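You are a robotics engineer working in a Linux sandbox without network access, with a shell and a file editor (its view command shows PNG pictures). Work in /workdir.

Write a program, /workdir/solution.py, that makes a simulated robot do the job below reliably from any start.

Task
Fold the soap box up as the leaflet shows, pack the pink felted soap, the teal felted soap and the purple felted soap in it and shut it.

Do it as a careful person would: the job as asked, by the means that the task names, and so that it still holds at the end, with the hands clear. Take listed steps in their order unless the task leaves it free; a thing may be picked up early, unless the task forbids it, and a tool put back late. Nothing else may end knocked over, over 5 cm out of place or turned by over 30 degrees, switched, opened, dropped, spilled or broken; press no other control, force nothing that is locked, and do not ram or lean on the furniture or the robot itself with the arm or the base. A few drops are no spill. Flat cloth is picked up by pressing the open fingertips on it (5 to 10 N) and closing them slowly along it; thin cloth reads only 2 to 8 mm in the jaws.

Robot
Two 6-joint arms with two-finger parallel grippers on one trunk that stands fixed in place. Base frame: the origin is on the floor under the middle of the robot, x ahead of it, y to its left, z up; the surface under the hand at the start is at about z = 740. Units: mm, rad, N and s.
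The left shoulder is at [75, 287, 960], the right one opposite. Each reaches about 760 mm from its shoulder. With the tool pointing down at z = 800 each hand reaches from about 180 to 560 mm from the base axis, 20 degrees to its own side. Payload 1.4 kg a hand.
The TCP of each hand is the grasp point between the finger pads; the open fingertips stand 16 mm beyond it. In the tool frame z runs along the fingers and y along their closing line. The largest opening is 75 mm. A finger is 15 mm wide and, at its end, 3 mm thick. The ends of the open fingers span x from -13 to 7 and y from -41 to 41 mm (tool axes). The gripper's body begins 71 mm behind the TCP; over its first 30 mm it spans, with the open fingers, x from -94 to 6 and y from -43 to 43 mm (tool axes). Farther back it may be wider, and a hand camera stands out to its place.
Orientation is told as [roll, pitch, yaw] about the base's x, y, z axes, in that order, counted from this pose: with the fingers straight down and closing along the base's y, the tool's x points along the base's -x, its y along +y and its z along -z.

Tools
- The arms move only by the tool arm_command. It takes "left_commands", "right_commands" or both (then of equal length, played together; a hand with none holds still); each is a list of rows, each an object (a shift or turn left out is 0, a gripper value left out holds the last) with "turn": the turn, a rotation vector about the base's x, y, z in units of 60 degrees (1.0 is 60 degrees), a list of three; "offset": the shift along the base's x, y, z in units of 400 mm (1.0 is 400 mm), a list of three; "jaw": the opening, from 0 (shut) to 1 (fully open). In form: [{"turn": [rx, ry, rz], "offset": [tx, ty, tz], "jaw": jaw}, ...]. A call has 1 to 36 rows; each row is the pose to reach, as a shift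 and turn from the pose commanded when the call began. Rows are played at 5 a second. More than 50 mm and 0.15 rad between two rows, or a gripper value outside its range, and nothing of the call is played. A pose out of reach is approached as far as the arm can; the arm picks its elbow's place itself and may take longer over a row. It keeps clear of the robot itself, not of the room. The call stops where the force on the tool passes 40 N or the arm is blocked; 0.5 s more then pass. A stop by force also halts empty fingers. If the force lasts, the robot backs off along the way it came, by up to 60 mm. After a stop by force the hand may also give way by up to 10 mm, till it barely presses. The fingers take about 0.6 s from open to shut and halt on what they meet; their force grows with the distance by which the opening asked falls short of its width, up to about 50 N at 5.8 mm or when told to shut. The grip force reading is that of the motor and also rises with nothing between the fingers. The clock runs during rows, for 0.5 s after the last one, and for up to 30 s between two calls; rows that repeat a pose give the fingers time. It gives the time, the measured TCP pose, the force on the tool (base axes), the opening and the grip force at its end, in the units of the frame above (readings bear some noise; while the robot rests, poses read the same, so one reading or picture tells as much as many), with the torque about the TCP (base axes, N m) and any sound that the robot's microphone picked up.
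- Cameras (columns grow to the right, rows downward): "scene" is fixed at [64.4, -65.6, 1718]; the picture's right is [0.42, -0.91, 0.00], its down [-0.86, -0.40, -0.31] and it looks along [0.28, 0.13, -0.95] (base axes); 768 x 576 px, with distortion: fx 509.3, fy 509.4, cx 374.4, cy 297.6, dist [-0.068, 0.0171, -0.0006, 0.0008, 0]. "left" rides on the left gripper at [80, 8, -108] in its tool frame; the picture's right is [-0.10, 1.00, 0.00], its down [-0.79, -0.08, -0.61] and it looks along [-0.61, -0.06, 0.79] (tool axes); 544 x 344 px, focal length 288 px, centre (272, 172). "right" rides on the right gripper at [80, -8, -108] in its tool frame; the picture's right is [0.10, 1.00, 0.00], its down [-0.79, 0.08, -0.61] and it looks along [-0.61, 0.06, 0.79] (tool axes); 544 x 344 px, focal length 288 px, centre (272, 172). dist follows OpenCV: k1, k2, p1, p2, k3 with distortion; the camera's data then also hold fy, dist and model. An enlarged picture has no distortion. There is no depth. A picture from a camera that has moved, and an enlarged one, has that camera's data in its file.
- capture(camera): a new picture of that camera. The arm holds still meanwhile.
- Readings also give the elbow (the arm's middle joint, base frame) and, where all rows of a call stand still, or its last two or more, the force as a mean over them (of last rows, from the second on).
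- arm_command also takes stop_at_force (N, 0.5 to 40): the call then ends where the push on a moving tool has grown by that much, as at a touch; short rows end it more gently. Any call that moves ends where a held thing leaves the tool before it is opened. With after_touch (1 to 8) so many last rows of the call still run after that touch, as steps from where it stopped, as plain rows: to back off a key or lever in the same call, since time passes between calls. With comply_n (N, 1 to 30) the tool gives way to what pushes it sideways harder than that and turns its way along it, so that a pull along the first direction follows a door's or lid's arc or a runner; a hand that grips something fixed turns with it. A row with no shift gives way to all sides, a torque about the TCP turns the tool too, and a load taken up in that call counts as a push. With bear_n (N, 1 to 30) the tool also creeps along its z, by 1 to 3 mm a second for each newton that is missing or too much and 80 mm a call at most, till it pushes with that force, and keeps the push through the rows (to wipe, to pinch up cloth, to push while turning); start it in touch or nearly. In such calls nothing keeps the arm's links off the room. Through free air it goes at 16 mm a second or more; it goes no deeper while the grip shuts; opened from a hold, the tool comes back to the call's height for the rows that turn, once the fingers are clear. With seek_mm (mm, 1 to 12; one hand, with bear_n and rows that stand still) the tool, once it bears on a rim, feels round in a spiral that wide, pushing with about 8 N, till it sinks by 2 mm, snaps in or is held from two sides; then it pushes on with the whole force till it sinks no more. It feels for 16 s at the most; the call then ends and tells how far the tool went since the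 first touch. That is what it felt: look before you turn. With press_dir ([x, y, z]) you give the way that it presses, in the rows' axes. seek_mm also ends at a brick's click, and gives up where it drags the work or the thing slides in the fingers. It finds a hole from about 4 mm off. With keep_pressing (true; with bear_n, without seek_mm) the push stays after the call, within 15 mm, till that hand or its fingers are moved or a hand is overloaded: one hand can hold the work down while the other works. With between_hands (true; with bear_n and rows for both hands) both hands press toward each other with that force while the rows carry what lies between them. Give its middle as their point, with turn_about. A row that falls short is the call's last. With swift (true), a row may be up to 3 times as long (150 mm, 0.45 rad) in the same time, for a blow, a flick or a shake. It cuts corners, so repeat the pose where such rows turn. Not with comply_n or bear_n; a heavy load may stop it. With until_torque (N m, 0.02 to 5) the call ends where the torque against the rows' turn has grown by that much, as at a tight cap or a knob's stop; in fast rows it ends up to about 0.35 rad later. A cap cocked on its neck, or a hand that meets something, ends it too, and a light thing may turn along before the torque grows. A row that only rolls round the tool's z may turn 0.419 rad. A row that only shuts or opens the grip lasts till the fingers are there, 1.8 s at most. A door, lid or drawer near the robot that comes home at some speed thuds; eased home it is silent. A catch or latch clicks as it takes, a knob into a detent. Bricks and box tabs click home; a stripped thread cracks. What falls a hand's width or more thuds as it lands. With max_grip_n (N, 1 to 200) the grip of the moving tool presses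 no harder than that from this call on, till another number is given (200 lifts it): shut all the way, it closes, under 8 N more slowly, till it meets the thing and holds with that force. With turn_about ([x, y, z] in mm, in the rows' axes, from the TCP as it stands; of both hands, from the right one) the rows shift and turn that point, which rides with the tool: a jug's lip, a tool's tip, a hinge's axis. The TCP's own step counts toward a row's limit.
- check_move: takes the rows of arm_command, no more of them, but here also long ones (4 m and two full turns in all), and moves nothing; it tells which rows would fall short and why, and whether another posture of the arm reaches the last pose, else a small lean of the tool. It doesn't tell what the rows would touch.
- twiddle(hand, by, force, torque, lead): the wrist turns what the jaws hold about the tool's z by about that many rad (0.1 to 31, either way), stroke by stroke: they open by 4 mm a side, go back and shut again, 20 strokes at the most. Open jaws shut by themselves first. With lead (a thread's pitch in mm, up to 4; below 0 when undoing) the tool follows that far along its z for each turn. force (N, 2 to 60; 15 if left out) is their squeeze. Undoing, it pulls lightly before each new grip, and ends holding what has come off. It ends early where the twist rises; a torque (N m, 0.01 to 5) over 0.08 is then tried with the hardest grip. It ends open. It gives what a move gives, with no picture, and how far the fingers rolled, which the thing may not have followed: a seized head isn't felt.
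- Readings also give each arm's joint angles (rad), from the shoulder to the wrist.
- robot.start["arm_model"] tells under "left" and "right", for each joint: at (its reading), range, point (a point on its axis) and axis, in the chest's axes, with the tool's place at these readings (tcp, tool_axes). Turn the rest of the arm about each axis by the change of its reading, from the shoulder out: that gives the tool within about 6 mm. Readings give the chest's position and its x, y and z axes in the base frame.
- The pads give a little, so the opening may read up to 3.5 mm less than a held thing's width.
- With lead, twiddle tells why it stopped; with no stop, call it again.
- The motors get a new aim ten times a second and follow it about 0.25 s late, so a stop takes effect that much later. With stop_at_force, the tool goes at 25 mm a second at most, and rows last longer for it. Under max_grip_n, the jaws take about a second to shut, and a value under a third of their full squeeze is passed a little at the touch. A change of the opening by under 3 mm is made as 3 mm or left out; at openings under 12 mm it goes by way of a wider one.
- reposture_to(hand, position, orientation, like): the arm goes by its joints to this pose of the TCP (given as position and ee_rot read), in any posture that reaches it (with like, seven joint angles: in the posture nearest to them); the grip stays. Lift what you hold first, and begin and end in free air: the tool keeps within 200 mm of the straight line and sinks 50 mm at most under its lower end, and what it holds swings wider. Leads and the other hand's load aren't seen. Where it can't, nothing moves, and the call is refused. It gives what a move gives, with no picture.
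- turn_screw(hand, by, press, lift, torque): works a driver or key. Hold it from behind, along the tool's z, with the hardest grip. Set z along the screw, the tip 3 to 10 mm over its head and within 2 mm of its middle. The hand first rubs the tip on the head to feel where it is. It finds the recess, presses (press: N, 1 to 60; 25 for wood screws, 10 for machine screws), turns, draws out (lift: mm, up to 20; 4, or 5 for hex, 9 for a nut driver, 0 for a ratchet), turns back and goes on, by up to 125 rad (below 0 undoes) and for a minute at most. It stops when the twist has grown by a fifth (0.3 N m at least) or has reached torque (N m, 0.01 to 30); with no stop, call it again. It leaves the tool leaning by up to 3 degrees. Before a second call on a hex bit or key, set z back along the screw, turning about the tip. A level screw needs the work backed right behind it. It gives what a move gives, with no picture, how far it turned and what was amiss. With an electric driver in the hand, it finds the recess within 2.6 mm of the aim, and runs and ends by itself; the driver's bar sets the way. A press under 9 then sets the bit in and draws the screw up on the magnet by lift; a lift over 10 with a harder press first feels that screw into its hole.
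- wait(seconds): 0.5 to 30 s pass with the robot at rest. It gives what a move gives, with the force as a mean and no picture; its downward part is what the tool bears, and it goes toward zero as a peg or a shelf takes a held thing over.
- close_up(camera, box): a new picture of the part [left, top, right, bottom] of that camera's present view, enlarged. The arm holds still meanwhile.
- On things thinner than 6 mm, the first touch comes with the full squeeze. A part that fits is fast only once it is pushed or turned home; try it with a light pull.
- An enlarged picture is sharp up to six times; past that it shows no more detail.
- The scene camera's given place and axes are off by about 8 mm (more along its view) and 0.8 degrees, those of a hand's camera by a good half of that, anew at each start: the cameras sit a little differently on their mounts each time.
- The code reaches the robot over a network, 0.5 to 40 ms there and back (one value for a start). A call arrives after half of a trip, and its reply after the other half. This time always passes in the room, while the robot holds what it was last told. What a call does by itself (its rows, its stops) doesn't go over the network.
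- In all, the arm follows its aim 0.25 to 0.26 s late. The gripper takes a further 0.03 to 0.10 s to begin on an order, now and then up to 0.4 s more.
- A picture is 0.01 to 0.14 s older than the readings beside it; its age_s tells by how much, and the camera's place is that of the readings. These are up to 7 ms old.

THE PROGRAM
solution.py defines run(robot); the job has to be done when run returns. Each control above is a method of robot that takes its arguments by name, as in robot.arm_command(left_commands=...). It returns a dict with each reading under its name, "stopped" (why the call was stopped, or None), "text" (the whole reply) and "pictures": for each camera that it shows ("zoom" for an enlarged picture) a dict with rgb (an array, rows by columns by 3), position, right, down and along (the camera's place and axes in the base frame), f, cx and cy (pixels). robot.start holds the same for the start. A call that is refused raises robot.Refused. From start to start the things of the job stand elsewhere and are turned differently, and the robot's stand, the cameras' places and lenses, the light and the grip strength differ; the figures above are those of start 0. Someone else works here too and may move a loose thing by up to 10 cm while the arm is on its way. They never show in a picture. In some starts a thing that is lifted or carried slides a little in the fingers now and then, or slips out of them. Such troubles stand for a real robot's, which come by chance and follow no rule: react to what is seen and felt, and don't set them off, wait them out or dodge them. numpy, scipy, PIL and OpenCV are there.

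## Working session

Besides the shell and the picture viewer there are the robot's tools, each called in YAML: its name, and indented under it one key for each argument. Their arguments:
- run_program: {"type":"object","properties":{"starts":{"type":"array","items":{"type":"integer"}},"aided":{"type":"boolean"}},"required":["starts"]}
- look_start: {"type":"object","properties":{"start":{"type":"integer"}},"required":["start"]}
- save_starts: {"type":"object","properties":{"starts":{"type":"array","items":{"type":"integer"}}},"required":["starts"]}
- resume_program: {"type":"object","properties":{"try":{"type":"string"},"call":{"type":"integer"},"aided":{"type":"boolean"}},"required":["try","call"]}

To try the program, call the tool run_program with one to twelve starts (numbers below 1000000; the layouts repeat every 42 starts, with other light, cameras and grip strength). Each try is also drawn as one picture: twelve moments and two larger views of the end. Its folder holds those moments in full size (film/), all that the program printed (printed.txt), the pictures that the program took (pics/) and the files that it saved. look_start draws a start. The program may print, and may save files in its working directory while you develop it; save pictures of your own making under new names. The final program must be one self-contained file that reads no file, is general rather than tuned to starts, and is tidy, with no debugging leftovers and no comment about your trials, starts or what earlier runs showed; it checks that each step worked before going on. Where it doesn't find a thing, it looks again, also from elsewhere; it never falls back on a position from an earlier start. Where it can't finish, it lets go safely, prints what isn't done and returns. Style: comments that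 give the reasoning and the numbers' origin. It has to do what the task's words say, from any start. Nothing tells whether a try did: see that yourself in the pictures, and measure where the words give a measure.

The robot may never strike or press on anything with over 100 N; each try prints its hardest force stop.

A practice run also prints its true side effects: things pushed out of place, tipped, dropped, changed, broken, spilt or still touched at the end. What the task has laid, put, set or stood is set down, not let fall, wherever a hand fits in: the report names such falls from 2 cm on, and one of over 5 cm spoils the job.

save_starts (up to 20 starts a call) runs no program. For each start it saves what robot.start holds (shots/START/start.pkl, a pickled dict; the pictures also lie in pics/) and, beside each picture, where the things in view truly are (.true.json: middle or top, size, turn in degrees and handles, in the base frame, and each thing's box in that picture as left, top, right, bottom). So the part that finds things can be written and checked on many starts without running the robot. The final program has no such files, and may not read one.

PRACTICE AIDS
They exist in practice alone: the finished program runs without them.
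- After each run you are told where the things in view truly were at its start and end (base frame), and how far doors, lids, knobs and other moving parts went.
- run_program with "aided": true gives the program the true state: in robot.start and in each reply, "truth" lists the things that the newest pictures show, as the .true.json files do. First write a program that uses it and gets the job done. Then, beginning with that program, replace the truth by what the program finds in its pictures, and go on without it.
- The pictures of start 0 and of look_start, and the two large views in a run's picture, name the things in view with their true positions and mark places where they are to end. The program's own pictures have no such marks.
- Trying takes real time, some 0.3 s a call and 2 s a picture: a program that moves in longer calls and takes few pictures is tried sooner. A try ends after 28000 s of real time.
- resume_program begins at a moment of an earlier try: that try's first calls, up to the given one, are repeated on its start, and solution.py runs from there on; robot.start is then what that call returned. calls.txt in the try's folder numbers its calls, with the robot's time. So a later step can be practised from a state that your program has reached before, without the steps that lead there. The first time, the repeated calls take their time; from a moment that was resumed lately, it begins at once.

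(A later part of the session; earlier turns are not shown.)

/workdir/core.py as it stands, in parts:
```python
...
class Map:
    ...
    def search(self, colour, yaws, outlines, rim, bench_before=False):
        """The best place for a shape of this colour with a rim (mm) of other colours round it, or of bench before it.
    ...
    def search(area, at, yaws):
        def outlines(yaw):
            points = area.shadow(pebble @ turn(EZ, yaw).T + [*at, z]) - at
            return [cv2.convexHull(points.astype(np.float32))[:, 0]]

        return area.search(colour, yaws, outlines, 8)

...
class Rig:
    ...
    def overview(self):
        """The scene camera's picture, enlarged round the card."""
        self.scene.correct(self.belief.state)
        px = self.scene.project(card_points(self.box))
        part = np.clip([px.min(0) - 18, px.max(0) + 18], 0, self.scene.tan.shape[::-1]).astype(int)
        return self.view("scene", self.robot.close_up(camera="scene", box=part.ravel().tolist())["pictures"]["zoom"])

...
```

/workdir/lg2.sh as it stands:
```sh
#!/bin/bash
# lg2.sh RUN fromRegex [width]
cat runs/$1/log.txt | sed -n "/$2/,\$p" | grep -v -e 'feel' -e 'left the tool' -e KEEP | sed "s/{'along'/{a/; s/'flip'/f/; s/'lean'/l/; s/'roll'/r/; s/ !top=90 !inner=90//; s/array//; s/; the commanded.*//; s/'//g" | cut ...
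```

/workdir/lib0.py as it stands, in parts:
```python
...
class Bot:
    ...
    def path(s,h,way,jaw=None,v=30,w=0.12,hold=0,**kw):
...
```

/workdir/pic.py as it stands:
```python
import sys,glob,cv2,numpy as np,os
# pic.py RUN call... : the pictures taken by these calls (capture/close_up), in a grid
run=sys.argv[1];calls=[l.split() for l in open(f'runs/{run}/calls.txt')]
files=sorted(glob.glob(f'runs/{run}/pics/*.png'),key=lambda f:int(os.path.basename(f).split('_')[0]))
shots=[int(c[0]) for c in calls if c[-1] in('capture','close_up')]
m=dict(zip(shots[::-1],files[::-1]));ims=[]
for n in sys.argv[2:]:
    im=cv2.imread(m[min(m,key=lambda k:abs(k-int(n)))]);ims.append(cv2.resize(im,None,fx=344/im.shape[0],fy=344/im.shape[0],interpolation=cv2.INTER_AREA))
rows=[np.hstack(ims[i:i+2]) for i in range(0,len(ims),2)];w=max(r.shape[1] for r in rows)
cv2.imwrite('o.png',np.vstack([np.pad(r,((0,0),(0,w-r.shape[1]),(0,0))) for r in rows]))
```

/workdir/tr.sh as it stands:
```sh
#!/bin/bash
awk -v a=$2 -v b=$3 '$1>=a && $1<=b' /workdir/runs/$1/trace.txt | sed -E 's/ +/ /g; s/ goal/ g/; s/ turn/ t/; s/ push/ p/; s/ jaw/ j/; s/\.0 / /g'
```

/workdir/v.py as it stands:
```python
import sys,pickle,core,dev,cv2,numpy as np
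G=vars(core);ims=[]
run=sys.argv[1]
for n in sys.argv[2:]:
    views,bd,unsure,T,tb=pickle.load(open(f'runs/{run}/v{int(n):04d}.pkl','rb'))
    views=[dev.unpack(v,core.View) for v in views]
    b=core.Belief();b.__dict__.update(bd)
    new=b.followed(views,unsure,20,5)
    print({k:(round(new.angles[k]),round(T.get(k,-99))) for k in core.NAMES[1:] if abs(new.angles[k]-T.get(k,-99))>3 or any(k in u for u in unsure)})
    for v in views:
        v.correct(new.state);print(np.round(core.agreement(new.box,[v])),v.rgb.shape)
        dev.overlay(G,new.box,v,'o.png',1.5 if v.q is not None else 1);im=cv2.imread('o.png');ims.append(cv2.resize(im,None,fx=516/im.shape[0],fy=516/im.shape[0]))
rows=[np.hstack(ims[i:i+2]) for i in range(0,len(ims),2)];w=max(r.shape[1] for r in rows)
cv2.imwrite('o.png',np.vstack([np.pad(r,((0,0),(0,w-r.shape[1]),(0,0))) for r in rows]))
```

```bash
cd /workdir && cat > fr.py <<'E'
import sys,glob,re
for run in sys.argv[1:]:
  for d in sorted(glob.glob(f'runs/{run}_start*'),key=lambda d:int(d.split('start')[1])):
    t=open(d+'/log.txt').read()
    if 'STEP 6' not in t: continue
    t=t.split('STEP 6')[1].split('STEP 7')[0];out=[];A={}
    for l in t.split('\n'):
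        tail=l.split(')')[-1]
        for k,v in re.findall(r'(top|inner|front)=(-?\d+)',tail): A[k]=v
        if l.startswith('plan the front'):
            m=re.search(r"flip': (-?\d+), 'lean': (-?\d+)",l);out.append('\n   f%s l%s'%m.groups())
        elif ' touch ' in l: out.append('t'+re.search(r'\[.*?\]',l).group().replace(' ',',').replace(',,',',').replace('[,','['))
        elif ' roll ' in l: last=re.search(r'roll (\d+ \d+) \[(.*?)\]',l);out=[o for o in out[:-1]]+([out[-1]] if not out[-1].startswith('r') else [])+['r%s[%s]T%s'%(last.group(1).split()[1],','.join(last.group(2).split()),A.get('top'))]
        elif ' ridge ' in l: out.append('R[%s]T%s'%(','.join('%.0f'%float(x) for x in re.search(r'\[(.*?)\]',l).group(1).split()),A.get('top')))
        elif ' jaws ' in l: out.append('j'+A.get('top'))
        elif 'click' in l: out.append('CLICK')
        elif 'MISHAP' in l: out.append('!'+l[7:40])
    print(d.split('/')[1],*out)
E
python3 fr.py 099 100 | cut -c1-260
```

```text
099_start4 
   f-1 l15 t[-3.9,22.2] r13[-1.,23.1]T46 R[-72,-85,56]T61 j61 j69 j69 R[-74,-86,52]T69 j69 CLICK j86
099_start7 
   f-1 l15 t[-3.7,25.1] r38[0.1,44.]T25 
   f-1 l15 t[-4.3,21.6] r13[-2.,11.6]T51 R[-71,-80,50]T62 j62 j70 j73 CLICK R[-73,-80,48]T80
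099_start10 
   f1 l15 t[-15.,,19.5] r13[8.,28.4]T-4 !487 a hand does not get to its pl 
   f-1 l32 t[3.3,31.9] t[11.2,34.6] t[17.4,35.6] !538 a move was cut short 
   f-1 l32 t[3.2,34.1] t[2.7,25.7] r51[9.2,32.7]T4 !573 a move was cut short 
   f-1 l32 t[1.2,31.3] r51[3.8,29.3]T1 !623 a move was cut short 
   f-1 l32 t[3.6,33.4] t[9.7,35.1] t[17.,35.8] !655 a move was cut short
099_start12 !626 the top panel does not come o 
   f-1 l32 t[-4.1,25.3] r13[4.1,25.4]T42 R[75,-65,21]T59 j59 j55 j58 R[74,-66,20]T61 j61 j55 j58 R[73,-86,50]T78 CLICK j80
099_start13 
   f-1 l32 t[-4.5,28.5] r13[5.4,20.9]T46 R[75,-81,54]T61 j61 j67 j67 CLICK !598 a move was cut short
099_start14 
   f-1 l32 t[-1.8,27.2] r13[1.,24.9]T45 R[72,-82,53]T62 j62 CLICK j81
099_start16 
   f-1 l32 t[-3.1,25.4] r13[0.,24.8]T45 R[74,-82,54]T63 j63 j70 j73 R[73,-80,53]T73 j73 CLICK j90
099_start18 !537 the top panel does not come o 
   f-1 l15 t[-2.5,22.9] r33[3.7,43.3]T11 
   f-1 l15 t[0.8,23.2] r13[3.5,4.1]T50 CLICK R[-72,-80,50]T80
099_start23 
   f-1 l32 t[-2.5,25.5] r13[-1.1,22.6]T45 R[73,-82,52]T61 j61 j70 j70 CLICK R[71,-80,49]T80
099_start24 
   f-1 l32 t[-3.9,25.7] r13[-0.6,23.8]T45 R[72,-80,52]T61 j61 CLICK j83
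099_start33 
   f-1 l32 t[-5.3,25.3] r13[3.1,24.9]T44 R[72,-80,53]T62 j62 j70 j70 R[70,-80,51]T72 j72 CLICK j90
099_start37 
   f-1 l32 t[0.5,29.1] r13[0.1,5.4]T49 CLICK R[72,-78,50]T81
100_start4 
   f-1 l32 t[-3.4,25.6] r13[-2.3,25.2]T45 R[71,-82,55]T61 j61 j70 j70 CLICK R[73,-83,53]T81
100_start7 
   f-1 l15 t[-10.2,23.2] r13[-1.,11.5]T49 R[-72,-81,51]T60 j60 j70 j70 R[-71,-79,49]T77 j77 CLICK j87
100_start8 
   f-1 l32 t[-3.8,28.2] r38[4.9,43.2]T13 
   f-1 l32 t[-2.1,24.3] r13[3.6,21.3]T44 R[73,-81,52]T62 j62 !660 the fingers have jammed 
   f-1 l32 t[-9.2,14.1] r13[-1.8,22.4]T-4 
   f-1 l32 t[-12.3,17.,] r13[-3.3,16.9]T-4 
   f-1 l32 t[-12.2,15.9] r13[-4.2,16.1]T-3 
   f-1 l32 t[-10.5,18.6] r13[-1.9,19.3]T-5 
   f-1 l32 t[-11.8,16.7] r13[-3.8,16.1]T-3 !945 the tabs do not stay in their 
   f-1 l32 t[-12.1,15.,] r13[-3.1,16.]T-4 
   f-1 l32 t[-11.9,15.,] r13[-4.5,15.2]T-3 
   f-1 l32 t[-13.3,14.9] r13[-5.2,13.9]T-3 
   f-1 l32 t[-12.7,16.4] r13[-3.7,15.9]T-4 
   f-1 l32 t[-13.7,15.5] r13[-4.1,16.7]T-3 !1205 the tabs do not stay in thei 
   f-1 l32 t[-13.,,16.3] r13[-3.9,16.9]T-5 
   f-1 l32 t[-12.8,15.5] r13[-4.8,15.6]T-4 
   f-1 l32 !1328 a move was cut short 
   f-1 l32 t[-11.3,15.5] r13[-5.,17.5]T-4 !1389 a move was cut short
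100_start10 
   f1 l24 t[-2.4,26.,] r33[2.1,24.2]T26 !478 a pose is out of reach 
   f-1 l32 t[-5.8,23.,] r13[2.2,26.6]T41 R[74,-83,53]T63 j63 j70 j70 CLICK R[74,-80,51]T80 !573 a move was cut short
100_start12 !543 the top panel does not come o 
   f-1 l32 t[-1.8,27.3] r13[2.2,26.5]T40 R[72,-82,54]T63 j63 j70 j70 CLICK R[72,-81,51]T80
100_start24 
   f-1 l32 t[-4.,26.2] r13[-0.2,21.6]T52 CLICK R[74,-79,53]T80
100_start25 
   f-1 l32 t[-4.2,24.1] r13[-2.2,12.4]T48 R[72,-81,53]T60 j60 j70 j70 !524 a move was cut short !536 the box is not to be seen !538 the box is not to be seen !540 the box is not to be seen !542 the box is not to be seen
100_start33 
   f-1 l32 t[-2.8,26.7] r13[6.7,26.2]T42 R[74,-87,48]T59 j59 j55 j58 R[72,-88,46]T58 j58 j54 j59 !596 a move was cut short !606 the box is not to be seen !608 the box is not to be seen !610 the box is not to be seen !612 the box is not to be seen
100_start34 
   f-1 l15 t[-6.3,21.4] r13[-4.2,22.]T44 R[-74,-84,54]T61 j61 j69 j73 R[-76,-84,50]T73 j73 CLICK j85
100_start41 
   f-1 l32 t[-4.5,26.1] r13[8.3,28.]T43 R[73,-82,56]T60 j60 j72 j72 CLICK R[70,-82,54]T81
```

```bash
cd /workdir && ./lg2.sh 100_start8 'STEP 6' 190 | sed -n '22,75p'; ./tr.sh 100_start8 648 668 | cut -c1-150
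```

```text
room 1 9.2 20 (([385., 125.]), -4.0)
plan moving the box 11.9 left {a: 0, f: 1, l: 0, r: 35}
535   seen 401 119 -4  !top=25 !inner=0 0.89 | (403 116 -4) 
547   seen 388 124 -4 near=83 !top=25 !inner=0 0.97 | (389 122 -5) 
plan the front wall 9.2 right {a: 0, f: -1, l: 32, r: 35} {tilt: 30, away: 90, spin: 60} {tilt: 35, away: 75, spin: 415, across: 1, slope: 0}
550   seen 387 125 -4  !top=25 !inner=0 0.97 | (389 122 -5) 
553   seen 388 125 -4  !top=25 !inner=0 0.97 | (389 122 -5) 
575 carried (389 123 -4) near=80 NFE=87 front=77 top=1 inner=13 far=81 FFE=87
582 touch [-3.8 28.2] (389 123 -4) NFE=93 front=91 top=10 inner=52 FFE=93
584 roll 45 51 [ 0.5 31.9] 3 0 (389 123 -4) NFE=96 top=13 inner=63 far=80 FFE=97
589 roll 30 44 [ 3.2 35.9] 9 0 (389 123 -4) NFE=102 top=15 inner=77 FFE=102
594 roll 15 38 [ 4.9 43.2] 12 0 (389 123 -4) top=13 inner=86
601   seen 388 125 -4 front=51 top=17 inner=39  0.93 | (389 123 -4) near=82 NFE=82 front=52 top=3 inner=49 far=82 FFE=82
plan the front wall 9.2 right {a: 0, f: -1, l: 32, r: 35} {tilt: 30, away: 90, spin: 60} {tilt: 35, away: 75, spin: 415, across: 1, slope: 0}
604   seen 387 124 -4  !top=17 !inner=39 0.86 | (389 123 -4) 
607   seen 386 127 -4  !top=17 !inner=39 0.95 | (389 123 -4) 
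618 touch [-2.1 24.3] (389 123 -4) near=81 NFE=91 front=91 top=7 inner=61 FFE=91
620 roll 45 51 [-1.3 26.6] 3 0 (389 123 -4) top=10 inner=74
622 roll 30 44 [-0.8 28. ] 3 0 (389 123 -4) top=13 inner=91
624 roll 15 38 [-0.3 33.9] 5 0 (389 123 -4) inner=98
634 roll 5 33 [ 3.7 33.2] 10 0 (393 124 -4) near=83 inner=112
639 roll 0 26 [ 3.7 29.8] 14 0 (393 124 -4) near=85 top=21 inner=119 far=85
642 roll 0 19 [ 3.3 24.7] 15 0 (393 124 -4) top=31 inner=125
644 roll 0 13 [ 3.6 21.3] 13 0 (393 124 -4) near=87 top=44 far=87
655 ridge 22 [ 72.6 -80.6  51.9] 9.0 (393 124 -4 tilt 1) top=62 inner=117
657 jaws 0 30 8.7 (393 124 -4 tilt 1) 
  TEXT 658 [stopped in row 2 (left hand): the force on the tool passed its limit at 40 N (the readings are from after the stop)]
MISHAP 660 the fingers have jammed
  TEXT 668 [heard: thud]
669   seen 386 127 -4 front=0 top=0 inner=0  0.00 | (315 -398 -37 tilt 6) near=84 NFE=82 front=51 top=35 inner=72 far=85 FFE=83
find_box 0.6 [ 328. -396.] -36
671   seen 314 -394 -37 front=48 top=44 inner=80  0.66 | (315 -398 -37 tilt 6) 
672   seen 314 -394 -37  !top=44 !inner=80 0.67 | (315 -398 -37 tilt 6) 
room 1 9.2 12.3 (([385., 125.]), -4.0)
plan moving the box 17.4 right {a: -30, f: 1, l: 0, r: 35}
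676   seen 311 -394 -37  !top=44 !inner=80 0.64 | (315 -398 -37 tilt 6) 
694   seen 373 149 -3 near=83 !top=44 !inner=80 0.90 | (377 139 -3) 
plan the front wall 9.2 right {a: 0, f: -1, l: 32, r: 35} {tilt: 30, away: 90, spin: 60} {tilt: 35, away: 75, spin: 415, across: 1, slope: 0}
697   seen 373 148 -3  !top=44 !inner=80 0.70 | (377 139 -3) 
700   seen 374 143 -3  !top=44 !inner=80 0.79 | (377 139 -3) 
711 touch [-9.2 14.1] (377 139 -3) front=61
719 roll 45 51 [-7.8 17. ] 3 3 (377 140 -3) NFE=88 front=64 top=33 inner=78 FFE=87
727 roll 30 44 [-5.3 20.6] 3 3 (377 140 -4) near=90 front=70 top=7 inner=114 far=90
732 roll 15 38 [-5.6 19.6] 3 3 (377 140 -4) near=87 NFE=93 front=74 top=-1 inner=116 far=87 FFE=93
734 roll 5 33 [-2.9 20.9] 3 3 (377 140 -4) near=85 NFE=89 front=82 top=-4 inner=119 FFE=89
736 roll 0 26 [-2.1 21.6] 3 3 (377 140 -4) front=86
738 roll 0 19 [-1.4 22.1] 3 3 (377 140 -4) 
740 roll 0 13 [-1.8 22.4] 3 3 (377 140 -4) 
749   seen 375 141 -4 front=52 top=29 inner=55  0.89 | (377 140 -4) near=84 NFE=82 front=53 top=10 inner=72 far=84 FFE=83
plan the front wall 9.2 right {a: 0, f: -1, l: 32, r: 35} {tilt: 30, away: 90, spin: 60} {tilt: 35, away: 75, spin: 415, across: 1, slope: 0}
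752   seen 374 136 -3  !top=29 !inner=55 0.94 | (377 140 -4) 
755   seen 374 141 -3  !top=29 !inner=55 0.98 | (377 140 -4) 
766 touch [-12.3  17. ] (377 140 -4) front=58 top=17 inner=80
771 roll 45 51 [-10.8  14.6] 3 3 (376 140 -4) front=55 top=20 inner=84
649 lock_front l g 73 -81 63 off -2.4 1 0.3 t 0.1 0 -0.2 F 0 0 0 p 0.3 -0.2 -0.2 j 0/0 45N |10|
654 lock_front l g 73 -81 53 off -0.4 0.4 -1.1 t 0.2 -0.7 -0.6 F 0 0 -22 p 0.2 0 -21.8 j 0/0 44N |24|
656 lock_front r g 1.2 -82.7 16.4 off 0.5 -3.6 0 t -0.7 0.2 0.1 F 0 0 -5 p -0 0.4 -5.3 j 0/8.7 27N |3|
661 back_off l g 67.5 -69.9 33.8 off 0.2 1.4 0.7 t 0.2 0.1 0.1 F 0 0 0 p -0 -0.3 -0.3 j 0/0 0N |12|
662 draw_out l g 67.5 -69.9 33.8 off -0.6 -0.2 3 t -0.4 0.4 0.1 F 0 0 0 p 0.1 -0.2 -0.8 j 16/15.9 0N |5|
663 draw_out l g 74.5 -46.8 94.6 off -1.5 0.2 -4.2 t -0 0.7 0.2 F 0 0 0 p 0.3 0.3 1.1 j 16/15.9 0N |7|
664 back_off r g 7.6 -80.6 17.9 off -0.1 -0.1 0.1 t -0.1 0 -0 F 0 0 0 p 0 0 -0.1 j 13/12.8 2N |3|
665 draw_out r g 7.6 -80.6 17.9 off 2.3 3.7 2.3 t 0.7 -0.4 -0.1 F 0 0 0 p -0.2 -0.3 -0.2 j 29/29 1N |3|
666 draw_out r g -13.9 -77.9 78.4 off -2.5 -0.8 -3.2 t -0.3 0.3 -0.2 F 0 0 0 p 0.1 -0.2 0.9 j 29/29 1N |5|
```

```bash
cd /workdir && ./lg2.sh 100_start8 'STEP 6' 190 | sed -n '76,90p'; ./tr.sh 100_start8 756 775 | grep ' r g' | cut -c1-150; python3 pic.py 100_start8 755 766 776 790
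```

```text
776 roll 30 44 [-9.8 15. ] 3 3 (375 139 -4) NFE=92 front=62 top=17 inner=95 FFE=90
781 roll 15 38 [-6.8 16. ] 3 3 (375 139 -4) near=88 NFE=100 front=72 top=-1 inner=116 far=88 FFE=99
783 roll 5 33 [-3.8 16.8] 3 3 (375 139 -4) near=92 NFE=109 front=81 top=-4 inner=119 far=91 FFE=107
785 roll 0 26 [-2.9 16.4] 3 3 (375 139 -4) front=85 far=86 FFE=89
787 roll 0 19 [-2.7 17. ] 3 3 (375 139 -4) 
789 roll 0 13 [-3.3 16.9] 3 3 (375 139 -4) near=85 NFE=89
798   seen 374 141 -4 front=49 top=42 inner=80  0.93 | (375 139 -4) NFE=82 front=53 top=11 inner=72 far=84 FFE=83
plan the front wall 9.2 right {a: 0, f: -1, l: 32, r: 35} {tilt: 30, away: 90, spin: 60} {tilt: 35, away: 75, spin: 415, across: 1, slope: 0}
801   seen 373 141 -4  !top=42 !inner=80 0.78 | (375 139 -4) 
804   seen 372 144 -4  !top=42 !inner=80 0.94 | (375 139 -4) 
815 touch [-12.2  15.9] (375 139 -4) near=82 front=60 top=18 inner=82
820 roll 45 51 [-10.9  14.5] 3 3 (375 139 -4) front=55
825 roll 30 44 [-9.8 14.5] 3 3 (375 139 -5) NFE=89 front=61 inner=93 far=82 FFE=85
830 roll 15 38 [-6.7 15.1] 3 3 (374 139 -5) near=86 NFE=100 front=73 top=-2 inner=114 far=86 FFE=96
832 roll 5 33 [-5.1 15.4] 3 3 (374 139 -5) near=90 NFE=110 front=81 far=88 FFE=105
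764 roll_front r g -0 -174.9 25 off -0.3 0.3 -1.1 t -0.3 0.3 0.2 F 0 0 0 p -0.5 -1 1.1 j 56/56 0N |6|
765 roll_front r g -0 -87.9 25 off -3.3 -7.8 -10 t -1.6 1.2 -0.2 F -0 3.5 -3 p 0.1 4.3 -2.4 j 56/56.3 1N |6|
767 roll_front r g -0 -87.9 25 off -6 -6.9 -12.9 t -2 1.6 0 F -0 2.5 -3 p -1.5 -0.1 1.6 j 51/50.5 1N |5|
768 roll_front r g -0 -87.9 25 off -6.6 -7.2 -13.1 t -2.1 1.8 -0 F -0 3.5 -3 p -1.3 1.1 1.3 j 51/50.5 2N |4|
769 roll_front r g -0 -87.9 25 off -5.7 -6.8 -12.6 t -2.1 1.5 0 F -0 4.5 -3 p -1.5 1.8 1.5 j 51/50.8 2N |4|
770 roll_front r g -0 -87.9 25 off -6.2 -6.9 -13 t -2.3 1.5 -0 F 0 5.5 -3 p -1.5 2.8 1.6 j 51/50.8 3N |5|
772 roll_front r g -0 -87.9 26 off -7.8 -5.5 -13.4 t -1.1 2 0.1 F -0 5 -3 p -1.5 2.3 2.7 j 44/45.5 9N |4|
773 roll_front r g -0 -87.9 26 off -7.8 -5.5 -13.4 t -1.1 2 0.1 F -0 5 -3 p -1.5 2.3 2.7 j 44/45.5 9N |4|
774 roll_front r g -0 -87.9 26 off -8.1 -5.9 -13.7 t -1.1 2 0.1 F -0 5 -3 p -1.5 2.3 2.7 j 44/45.5 9N |5|
775 roll_front r g -0 -87.9 26 off -8.1 -5.9 -13.7 t -1.1 2 0.1 F -0 5 -3 p -1.5 2.3 2.7 j 44/45.5 9N |4|
```

View /workdir/o.png

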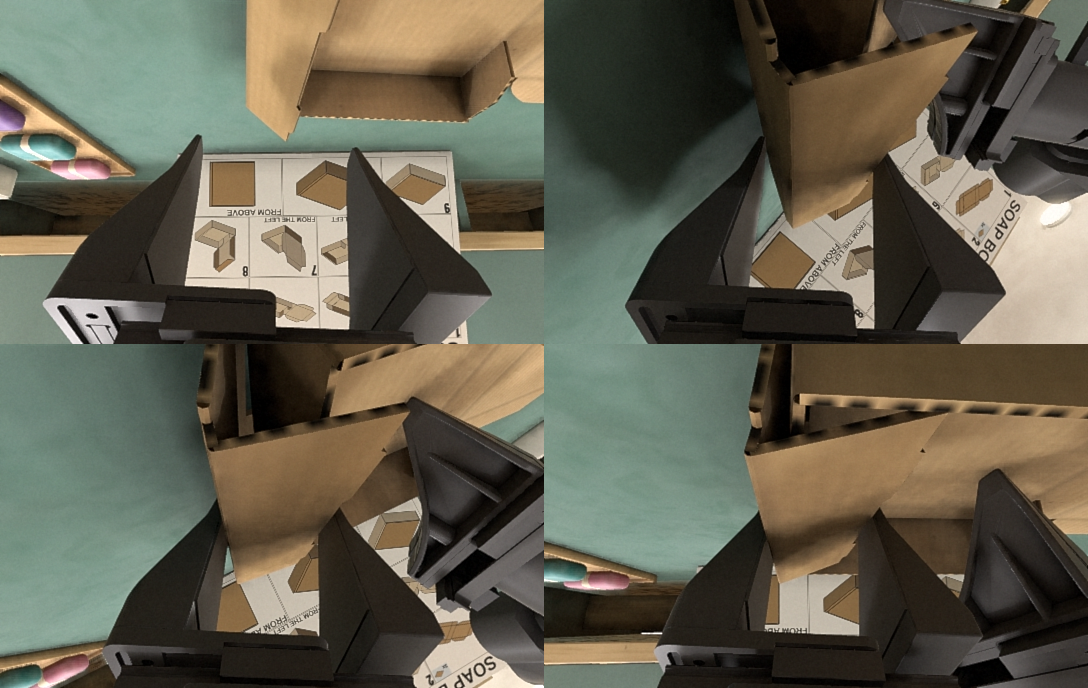

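```bash
cd /workdir && cat > pic2.py <<'E'
import sys,glob,cv2,numpy as np,os
# pic2.py RUN:call ... [box=x0,y0,x1,y1]
def get(run,n):
    calls=[l.split() for l in open(f'runs/{run}/calls.txt')]
    files=sorted(glob.glob(f'runs/{run}/pics/*.png'),key=lambda f:int(os.path.basename(f).split('_')[0]))
    shots=[int(c[0]) for c in calls if c[-1] in('capture','close_up')]
    m=dict(zip(shots[::-1],files[::-1]));return cv2.imread(m[min(m,key=lambda k:abs(k-int(n)))])
box=[list(map(int,a[4:].split(','))) for a in sys.argv if a.startswith('box=')];ims=[]
for a in sys.argv[1:]:
    if ':' not in a: continue
    im=get(*a.split(':'))
    if box: b=box[0];im=im[b[1]:b[3],b[0]:b[2]]
    im=cv2.resize(im,None,fx=344/im.shape[0],fy=344/im.shape[0],interpolation=cv2.INTER_CUBIC)
    im=(255*(im/255)**0.7).astype(np.uint8);cv2.putText(im,a,(3,14),0,.5,(0,255,255),1);ims.append(im)
n=max(1100//ims[0].shape[1],1)
rows=[np.hstack(ims[i:i+n]) for i in range(0,len(ims),n)];w=max(r.shape[1] for r in rows)
cv2.imwrite('o.png',np.vstack([np.pad(r,((0,0),(0,w-r.shape[1]),(0,0))) for r in rows]))
E
python3 pic2.py 100_start8:655 100_start8:657 100_start25:509 100_start25:515 100_start33:565 099_start23:0 2>&1 | tail -1; grep -n "ridge" runs/100_start41/log.txt runs/100_start12/log.txt | cut -c1-90;  python3 pic2.py 100_start8:655 100_start25:509 100_start25:515 100_start33:565
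```

```text
runs/100_start41/log.txt:170:553 ridge 22 [ 73.2 -82.4  55.9] 8.7 (404 147 -4 tilt 1) near
runs/100_start41/log.txt:175:567 ridge 28 [ 70.5 -82.4  53.8] 9.5 (404 147 -4) inner=100 t
runs/100_start12/log.txt:244:762 ridge 22 [ 72.1 -81.6  54.3] 8.8 (399 145 -2) top=63 inne
runs/100_start12/log.txt:249:776 ridge 28 [ 72.  -81.2  51.4] 9.2 (399 145 -2) near=89 top
```

View /workdir/o.png

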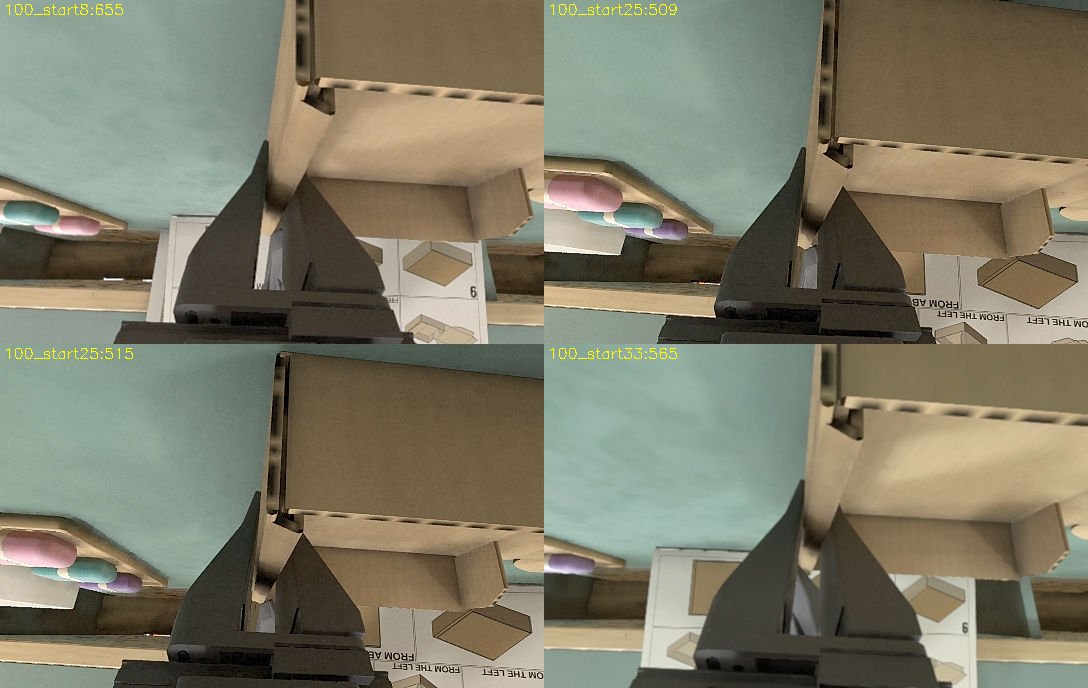

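```bash
cd /workdir && ./lg2.sh 100_start7 'STEP 12' 190; ./lg2.sh 100_start24 'STEP 11' 190 | head -24
```

```text
STEP 12 shutting the lid
plan the lid 20.2 left {a: 0, f: 1, l: 0, r: 35}
plan the flap 37.8 right {a: 0, f: -1, l: 28, r: 35}
968   seen 418 127 -5 lid=69  0.81 | (418 131 -6) back=91 lid=68
979 stop [53.7 93.3] [-21.2  93.6] (418 131 -6) lid=70
981 in [75.2 90.3] [25.7 88.3] (418 138 -6) NBE=90 back=85 lid=75 FBE=90 flap=90
983 down [68.5 80.6] [20.2 69.4] (418 139 -6) lid=80
987 home [61.6 57.9] [-13.2  55.3] (418 139 -6) back=90 lid=87 flap=28
995   seen 418 133 -7 back=91 lid=87 !NBE=98 !FBE=97 !flap=85 0.70 | (418 139 -6) lid=51 flap=47
1001 END (418 139 -6) back=50
DONE t 1878.4
STEP 11 packing the soaps
  spots (79, ([288., -90.])) (68, array([ 260., -167.])) (75, array([ 229., -245.]))
plan the purple soap -4.2 right {f: -1, l: -12, rolls: (0, 8), turned: 0}
  soap purple 77.1 [ 228. -245.] 157.5 expected [ 229. -245.] 155.0 [([235.0, -244.0, 755.0], 159.0)]
  spots (75, ([295., -84.])) (66, array([ 261., -167.])) (76, array([ 230., -245.]))
plan the purple soap 2.2 right {f: -1, l: -12, rolls: (0, 0), turned: 0}
  soap purple 77.0 [ 228. -245.] 157.5 expected [ 230. -245.] 155.0 [([235.0, -244.0, 755.0], 159.0)]
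  spots (75, ([295., -84.])) (66, array([ 260., -167.])) (76, array([ 230., -245.]))
plan the purple soap 2.2 right {f: -1, l: -12, rolls: (0, 0), turned: 0}
  soap purple 76.7 [ 227. -244.] 157.5 expected [ 230. -245.] 155.0 [([235.0, -244.0, 755.0], 159.0)]
  spots (75, ([295., -84.])) (66, array([ 260., -167.])) (76, array([ 229., -245.]))
plan the purple soap 7.8 right {f: -1, l: 0, rolls: (8, 0), turned: 0}
  soap purple 77.5 [ 229. -246.] 157.5 expected [ 229. -245.] 155.0 [([235.0, -244.0, 755.0], 159.0)]
  spots (75, ([295., -84.])) (66, array([ 260., -166.])) (77, array([ 230., -245.]))
plan the purple soap -4.2 right {f: -1, l: -12, rolls: (0, 8), turned: 0}
  soap purple 76.6 [ 229. -245.] 157.5 expected [ 230. -245.] 160.0 [([235.0, -244.0, 755.0], 159.0)]
  spots (75, ([295., -84.])) (67, array([ 260., -166.])) (76, array([ 230., -245.]))
plan the purple soap 2.2 right {f: -1, l: -12, rolls: (0, 0), turned: 0}
  soap purple 77.0 [ 228. -245.] 157.5 expected [ 230. -245.] 155.0 [([235.0, -244.0, 755.0], 159.0)]
  spots (75, ([295., -84.])) (67, array([ 261., -167.])) (76, array([ 230., -245.]))
plan the purple soap 2.2 right {f: -1, l: -12, rolls: (0, 0), turned: 0}
  soap purple 77.0 [ 228. -245.] 157.5 expected [ 230. -245.] 155.0 [([235.0, -244.0, 755.0], 159.0)]
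  spots (75, ([295., -84.])) (66, array([ 260., -167.])) (76, array([ 229., -245.]))
plan the purple soap 7.8 right {f: -1, l: 0, rolls: (8, 0), turned: 0}
```

```bash
cd /workdir && for r in 099_start14 099_start23 099_start37 100_start4 100_start10 100_start12 100_start34 100_start41; do echo == $r; ./lg2.sh $r 'STEP 12' 130 | grep -v -e '^plan the lid' -e STEP -e DONE; done; ./tr.sh 100_start7 969 990 | cut -c1-140; python3 pic2.py 100_start7:979 100_start7:981 100_start7:983 100_start7:987
```

```text
== 099_start14
plan the flap 37.0 right {a: 0, f: -1, l: 15, r: 35}
1143   seen 382 128 -1 lid=64 !inner=90 !top=90 0.81 | (380 129 -1) back=91 lid=63
1149 stop [52.5 91.6] [-22.4  91.4] (380 129 -1) lid=70
1151 in [82.1 92.5] [33. 89.] (380 142 0) NBE=90 back=85 FBE=90 lid=74 flap=96
1153 down [73.4 70.9] [25.7 58.9] (380 143 0) lid=84 flap=94
1157 home [56.  44.7] [-18.6  43.9] (380 142 0) NBE=93 back=91 FBE=93 lid=92 flap=89
1164   seen 383 141 -0 back=89 lid=87 !inner=90 !top=90 !NBE=100 !FBE=100 0.84 | (380 142 0) back=88 lid=93 flap=86
1170 END (380 142 0) 
== 099_start23
plan the flap 37.0 right {a: 0, f: -1, l: 15, r: 35}
1102   seen 388 111 -2 lid=70 !FBE=101 0.73 | (389 113 -2) back=90 lid=68
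1110 stop [52.  92.5] [-22.7  92.4] (389 113 -2) 
1112 in [80. 94.] [30. 91.] (389 119 -2) NBE=90 back=85 lid=72 flap=98 FBE=90
1114 down [72.3 69.9] [23.7 57.9] (389 120 -2) lid=83
1118 home [59.3 44.1] [-15.7  42.6] (389 120 -2) NBE=93 back=91 lid=92 flap=89 FBE=93
1125   seen 385 116 -2 back=90 lid=88 !NBE=103 !FBE=101 0.80 | (389 120 -2) flap=87
1131 END (389 120 -2) back=88
== 099_start37
plan the flap 15.2 right {a: 0, f: 1, l: 15, r: 35}
976   seen 368 192 -4 lid=64 0.72 | (374 191 -4) back=91 lid=63 flap=74
984 stop [53.8 94.5] [-21.1  93.9] (374 191 -4) lid=70
986 in [78.1 95. ] [27.9 92.2] (375 198 -4) NBE=90 back=85 FBE=90 lid=72 flap=93
988 down [73.9 72.5] [25.1 60.2] (375 199 -4) lid=83
992 home [57.3 43.9] [-17.6  43.1] (375 199 -4) NBE=93 back=91 FBE=93 lid=92 flap=89
1000   seen 370 202 -5 back=89 lid=88 !NBE=100 !FBE=101 0.81 | (375 199 -4) back=88 lid=94 flap=86
1006 END (375 199 -4) 
== 100_start4
plan the flap 37.0 right {a: 0, f: -1, l: 15, r: 35}
1009   seen 391 107 -8 lid=72 0.78 | (391 108 -8) back=89 lid=72
1017 stop [51.7 91.8] [-23.   91.8] (391 108 -8) lid=70
1019 in [80.1 95. ] [30.2 91.9] (392 116 -7) back=85 NBE=91 FBE=90 flap=99
1021 down [72.2 72.3] [23.7 60. ] (392 117 -7) lid=83
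1025 home [58.1 44.1] [-16.8  43.2] (392 117 -7) back=91 NBE=93 FBE=93 flap=89 lid=92
1032   seen 391 113 -7 back=88 lid=90 !NBE=99 0.86 | (392 117 -7) flap=86 lid=93
1038 END (392 117 -7) back=88
== 100_start10
plan the flap 13.9 right {a: 0, f: 1, l: 15, r: 35}
924   seen 377 181 -2 lid=69 0.77 | (379 178 -2) back=90 lid=69
935 stop [52.7 92.4] [-22.1  92.5] (379 178 -2) lid=71
937 in [75.6 93.5] [25.6 91.4] (379 181 -2) NBE=90 back=85 lid=74 flap=92
939 down [68.3 69.9] [19.6 58.4] (379 182 -2) lid=85
943 home [57.2 45.7] [-17.8  44.6] (379 182 -2) NBE=93 back=90 FBE=93 lid=92 flap=88
951   seen 380 181 -3 back=92 lid=80 !NBE=104 0.84 | (379 182 -2) flap=86
plan the flap 12.0 right {a: 0, f: 1, l: 15, r: 35}
958   seen 378 185 -3 lid=79 !NBE=104 0.67 | (379 182 -2) back=88 FBE=90
970 stop [50.6 89. ] [-24.4  89.7] (379 182 -2) 
972 in [90.5 93.3] [40.8 88.5] (379 182 -2) 
974 down [83.1 74.4] [35.  60.8] (379 182 -2) 
978 home [53.4 43.1] [-21.2  43.5] (379 182 -2) lid=94
986   seen 381 182 -3 back=92 lid=80 !NBE=104 0.83 | (379 182 -2) 
plan the flap 14.1 right {a: 0, f: -1, l: 15, r: 35}
993   seen 387 184 -3 lid=88 !NBE=104 0.61 | (379 182 -2) 
1005 stop [52.5 89.9] [-22.1  90.1] (379 182 -2) 
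1007 in [87. 92.] [37.6 87.6] (379 182 -2) 
1009 down [81.8 72.8] [34.1 59.3] (379 182 -2) 
1013 home [51.1 41.8] [-23.9  42.8] (379 182 -2) 
1020   seen 381 185 -3 back=89 lid=89 !NBE=104 0.81 | (379 182 -2) 
1026 END (379 182 -2) NBE=91
== 100_start12
plan the flap 37.0 right {a: 0, f: -1, l: 15, r: 35}
1296   seen 399 119 -3 lid=71 0.84 | (399 123 -3) back=90 lid=71
1308 stop [53.1 93.6] [-21.5  93.3] (399 123 -3) 
1310 in [79.6 94. ] [30.7 90.8] (400 131 -3) back=85 lid=73 flap=99 FBE=89
1312 down [72.2 70.9] [24.6 59. ] (400 133 -3) lid=84 flap=95
1316 home [57.6 45.1] [-17.4  44.1] (399 132 -3) NBE=93 back=91 lid=92 flap=89 FBE=93
1323   seen 400 128 -3 back=88 lid=90 !FBE=103 0.89 | (399 132 -3) back=88 flap=87
1329 END (399 132 -3) NBE=91
== 100_start34
plan the flap 37.6 right {a: 0, f: -1, l: 15, r: 35}
1039   seen 374 127 3 lid=69 !top=90 !FBE=100 0.84 | (373 124 3) back=90 lid=68
1051 stop [52.8 91. ] [-22.1  90.9] (374 124 3) lid=70
1053 in [74.6 94.6] [24.5 92.1] (373 129 3) NBE=90 back=85 flap=100 lid=73
1055 down [67.2 69.2] [18.3 57.6] (373 131 3) back=87 lid=85
1059 home [57.6 46.4] [-17.4  45.2] (373 131 3) NBE=93 back=90 flap=88 lid=92 FBE=92
1066   seen 376 131 3 back=87 lid=92 !top=90 !NBE=105 !FBE=100 0.84 | (373 131 3) back=88
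1072 END (373 131 3) 
== 100_start41
plan the flap 29.0 right {a: 0, f: -1, l: 15, r: 35}
969   seen 396 147 -2 lid=68 !inner=90 !top=90 0.90 | (398 145 -3) back=90 lid=67
978 stop [53.5 94.1] [-21.   94.1] (398 145 -3) lid=69
980 in [80.7 93.3] [31.9 89.8] (398 156 -3) NBE=89 back=85 lid=74 flap=95 FBE=89
982 down [72.7 72.7] [25.2 60.6] (398 157 -3) lid=83
986 home [60.6 45.3] [-14.3  43.5] (398 157 -3) NBE=93 back=91 lid=92 flap=89 FBE=93
993   seen 394 157 -3 back=90 lid=88 !NBE=100 !inner=90 !top=90 !FBE=103 0.84 | (398 157 -3) back=88 lid=93 flap=86
999 END (398 157 -3) 
969 tuck_flap r g 0 -33.6 91.1 off 1.3 -0.8 2.7 t 0.3 -0 -0 F 0 0 0 p 0.1 0.4 -0.8 j 75/74.9 0N |5|
973 tuck_flap l g -0 100.5 10 off -1.5 0.9 0.3 t -0 0 -0.1 F 0 0 0 p 0.2 -0.3 -0.4 j 0/0 39N |4|
978 tuck_flap l g 0 92.5 1.5 off -1.1 0.4 -1.3 t 0.7 0.1 -0.3 F 0 0 -12 p 0 0.1 -11.5 j 0/0 39N |14|
980 tuck_flap r g 0 -18.5 85.9 off -1.6 7.5 1.2 t 1.4 0.3 0.3 F 0 2.8 -1 p 0.1 1.9 -0.7 j 50/49.5 1N |7|
982 tuck_flap r g -0 -23.7 65.2 off -1.2 6.6 12.2 t 1.1 -0.2 0.4 F -0 3 -0.4 p 1.4 3.9 -3.5 j 50/49.5 1N |9|
984 tuck_flap r g -0 -23.7 65.2 off 2.2 4.8 12.3 t 1.2 -0.9 0.2 F 0 0 0 p 1 1.1 -3.1 j 50/49.5 2N |6|
985 tuck_flap r g 0 -28 63.8 off 2.3 6.9 6.6 t 1.8 -0.5 0.2 F 0 0 0 p 0.1 -0.4 -0.9 j 75/74.9 0N |4|
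986 tuck_flap r g -0 -29 49.7 off 2.4 4.2 4.8 t 1 -0.8 0.3 F 0 0 -6 p 0.1 -0 -6.7 j 75/74.9 0N |9|
990 tuck_flap r g -0 -29 84.7 off 1 3 -0.7 t 0.5 -0.2 -0 F 0 0 0 p -0.3 -0.6 0.7 j 75/74.9 0N |2|
```

View /workdir/o.png

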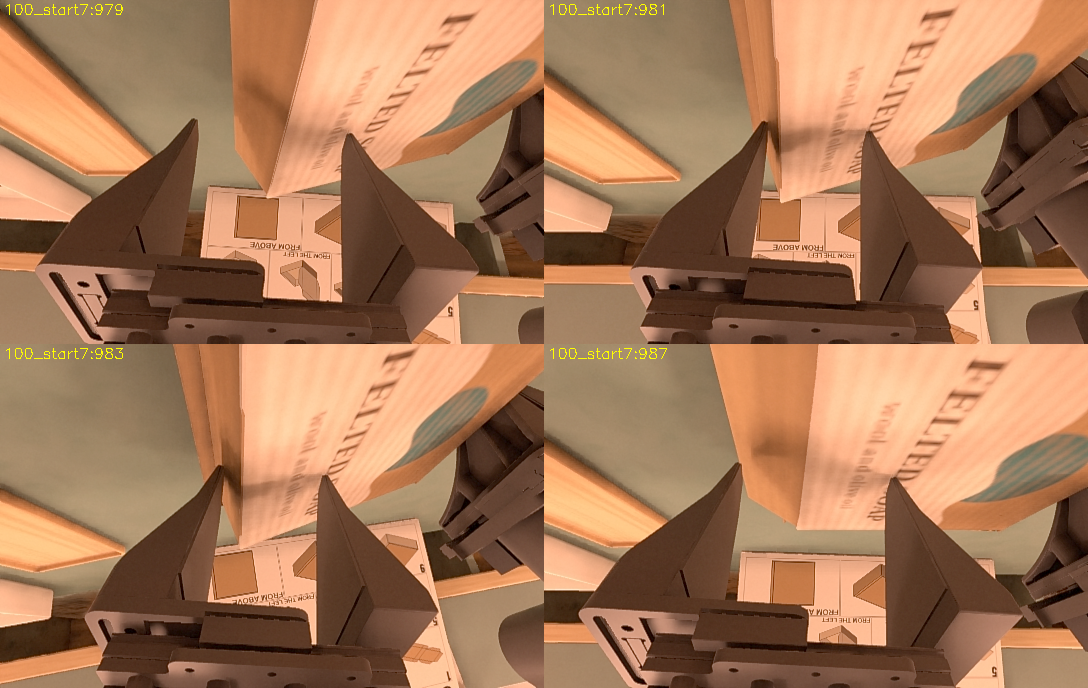

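```bash
cd /workdir && python3 v.py 100_start10 951 && cp o.png o1.png && python3 v.py 100_start7 995 && python3 -c "
import cv2,numpy as np
a,b=cv2.imread('o1.png'),cv2.imread('o.png');w=max(a.shape[1],b.shape[1])
cv2.imwrite('o.png',np.vstack([np.pad(r,((0,0),(0,w-r.shape[1]),(0,0))) for r in (a,b)]))"; sed -n 1,110p src/a_geom.py
```

```text
{'top': (90, 78), 'inner': (90, 101), 'back': (91, 90), 'lid': (80, 94), 'near back ear': (104, 93)}
[347. 879.] (576, 768, 3)
[425. 510.] (344, 544, 3)
{'top': (90, 86), 'inner': (90, 94), 'back': (91, 90), 'lid': (87, 51), 'flap': (85, 47), 'far back ear': (97, 90), 'near back ear': (98, 89)}
[ 41. 179.] (576, 768, 3)
[266. 326.] (344, 544, 3)
"""Folds the soap box as its leaflet shows, packs the three soaps and shuts it.

The card's outline is fitted to every picture. That tells where the box lies and how far each crease
is folded, and it calibrates the arms and cameras. A crease keeps about 0.63 of the angle at which it
was held for some seconds, less 5 degrees, so every panel is bent well past its place.
"""
import contextlib
import functools
import itertools
import re
from collections import Counter, namedtuple

import cv2
import numpy as np
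from scipy.ndimage import gaussian_filter, map_coordinates, maximum_filter1d
from scipy.spatial.distance import cdist
from scipy.spatial.transform import Rotation
from dev import *  #D

HANDS = ("left", "right")
TABLE = 740.0
EX, EY, EZ = np.eye(3)


class GiveUp(Exception):
    """A step has failed and cannot be repaired."""


class Mishap(Exception):
    """Something went otherwise than planned: back off, look again and repeat the step."""


def vec(*x):
    return np.array(x, float)


def unit(x):
    return np.asarray(x, float) / np.linalg.norm(x)


def sin(deg):
    return np.sin(np.radians(deg))


def cos(deg):
    return np.cos(np.radians(deg))


def level(deg):
    return vec(cos(deg), sin(deg), 0)


def rot(rotvec):
    return cv2.Rodrigues(np.asarray(rotvec, float))[0]


def turn(axis, deg):
    return rot(np.asarray(axis, float) * np.radians(deg))


def rotvec(R):
    return Rotation.from_matrix(R).as_rotvec()


def aim(along, closing):
    """Tool axes for fingers that point `along` and close as near to `closing` as that allows."""
    z = unit(along)
    y = unit(closing - z * (z @ closing))
    return np.c_[np.cross(y, z), y, z]


# ---------------------------------------------------------------- the arms
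# Link lengths and ranges are those of robot.start["arm_model"], without its locked third joint.

SIDE = {"left": -1, "right": 1}
DOWN = np.diag([-1.0, 1, -1])
Q_MIN = vec(-2.583, -1.536, 0.035, -1.536, 0.035, -2.059)
Q_MAX = vec(3.019, 2.059, 3.054, 1.536, 3.107, 2.059)
Q_SQUARE = vec(0, 0, np.pi / 2, np.pi / 2, np.pi / 2, 0)
WRIST_TO_TCP = vec(44, 0, 166.3)
# An arm's errors are six joint offsets, and the shift and turn of its shoulder. The robot's own readings
# and commands know of none; all else goes by what the cameras have found out so far.
NO_ERRORS = np.zeros(12)
KNOWN_ERRORS = dict.fromkeys(HANDS, NO_ERRORS)


def shoulder(hand):
    return vec(60, -300 * SIDE[hand], 960)


def links(hand, q, errors=None):
    """Place and axes of the six links; the last is the tool."""
    errors = KNOWN_ERRORS[hand] if errors is None else errors
    s, d = SIDE[hand], q + errors[:6] - Q_SQUARE
    R1 = rot(errors[9:12]) @ rot(EZ * s * d[0])
    R2 = R1 @ rot(EY * d[1])
    R3 = R2 @ rot(EY * d[2])
    R4 = R3 @ rot(EY * d[3])
    R5 = R4 @ rot(-EX * s * d[4])
    R6 = R5 @ rot(-EZ * s * d[5]) @ DOWN
    p1 = shoulder(hand) + errors[6:9]
    p2 = p1 + R1 @ [20, 0, 0]
    p3 = p2 + R2 @ [0, 0, 264]
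    p4 = p3 + R3 @ [245, 0, 60]
    p5 = p4 + R4 @ [0, 0, -74]
    return [(p1, R1), (p2, R2), (p3, R3), (p4, R4), (p5, R5), (p5 + R6 @ WRIST_TO_TCP, R6)]


def forward(hand, q, errors=None):
    return links(hand, q, errors)[5]
```

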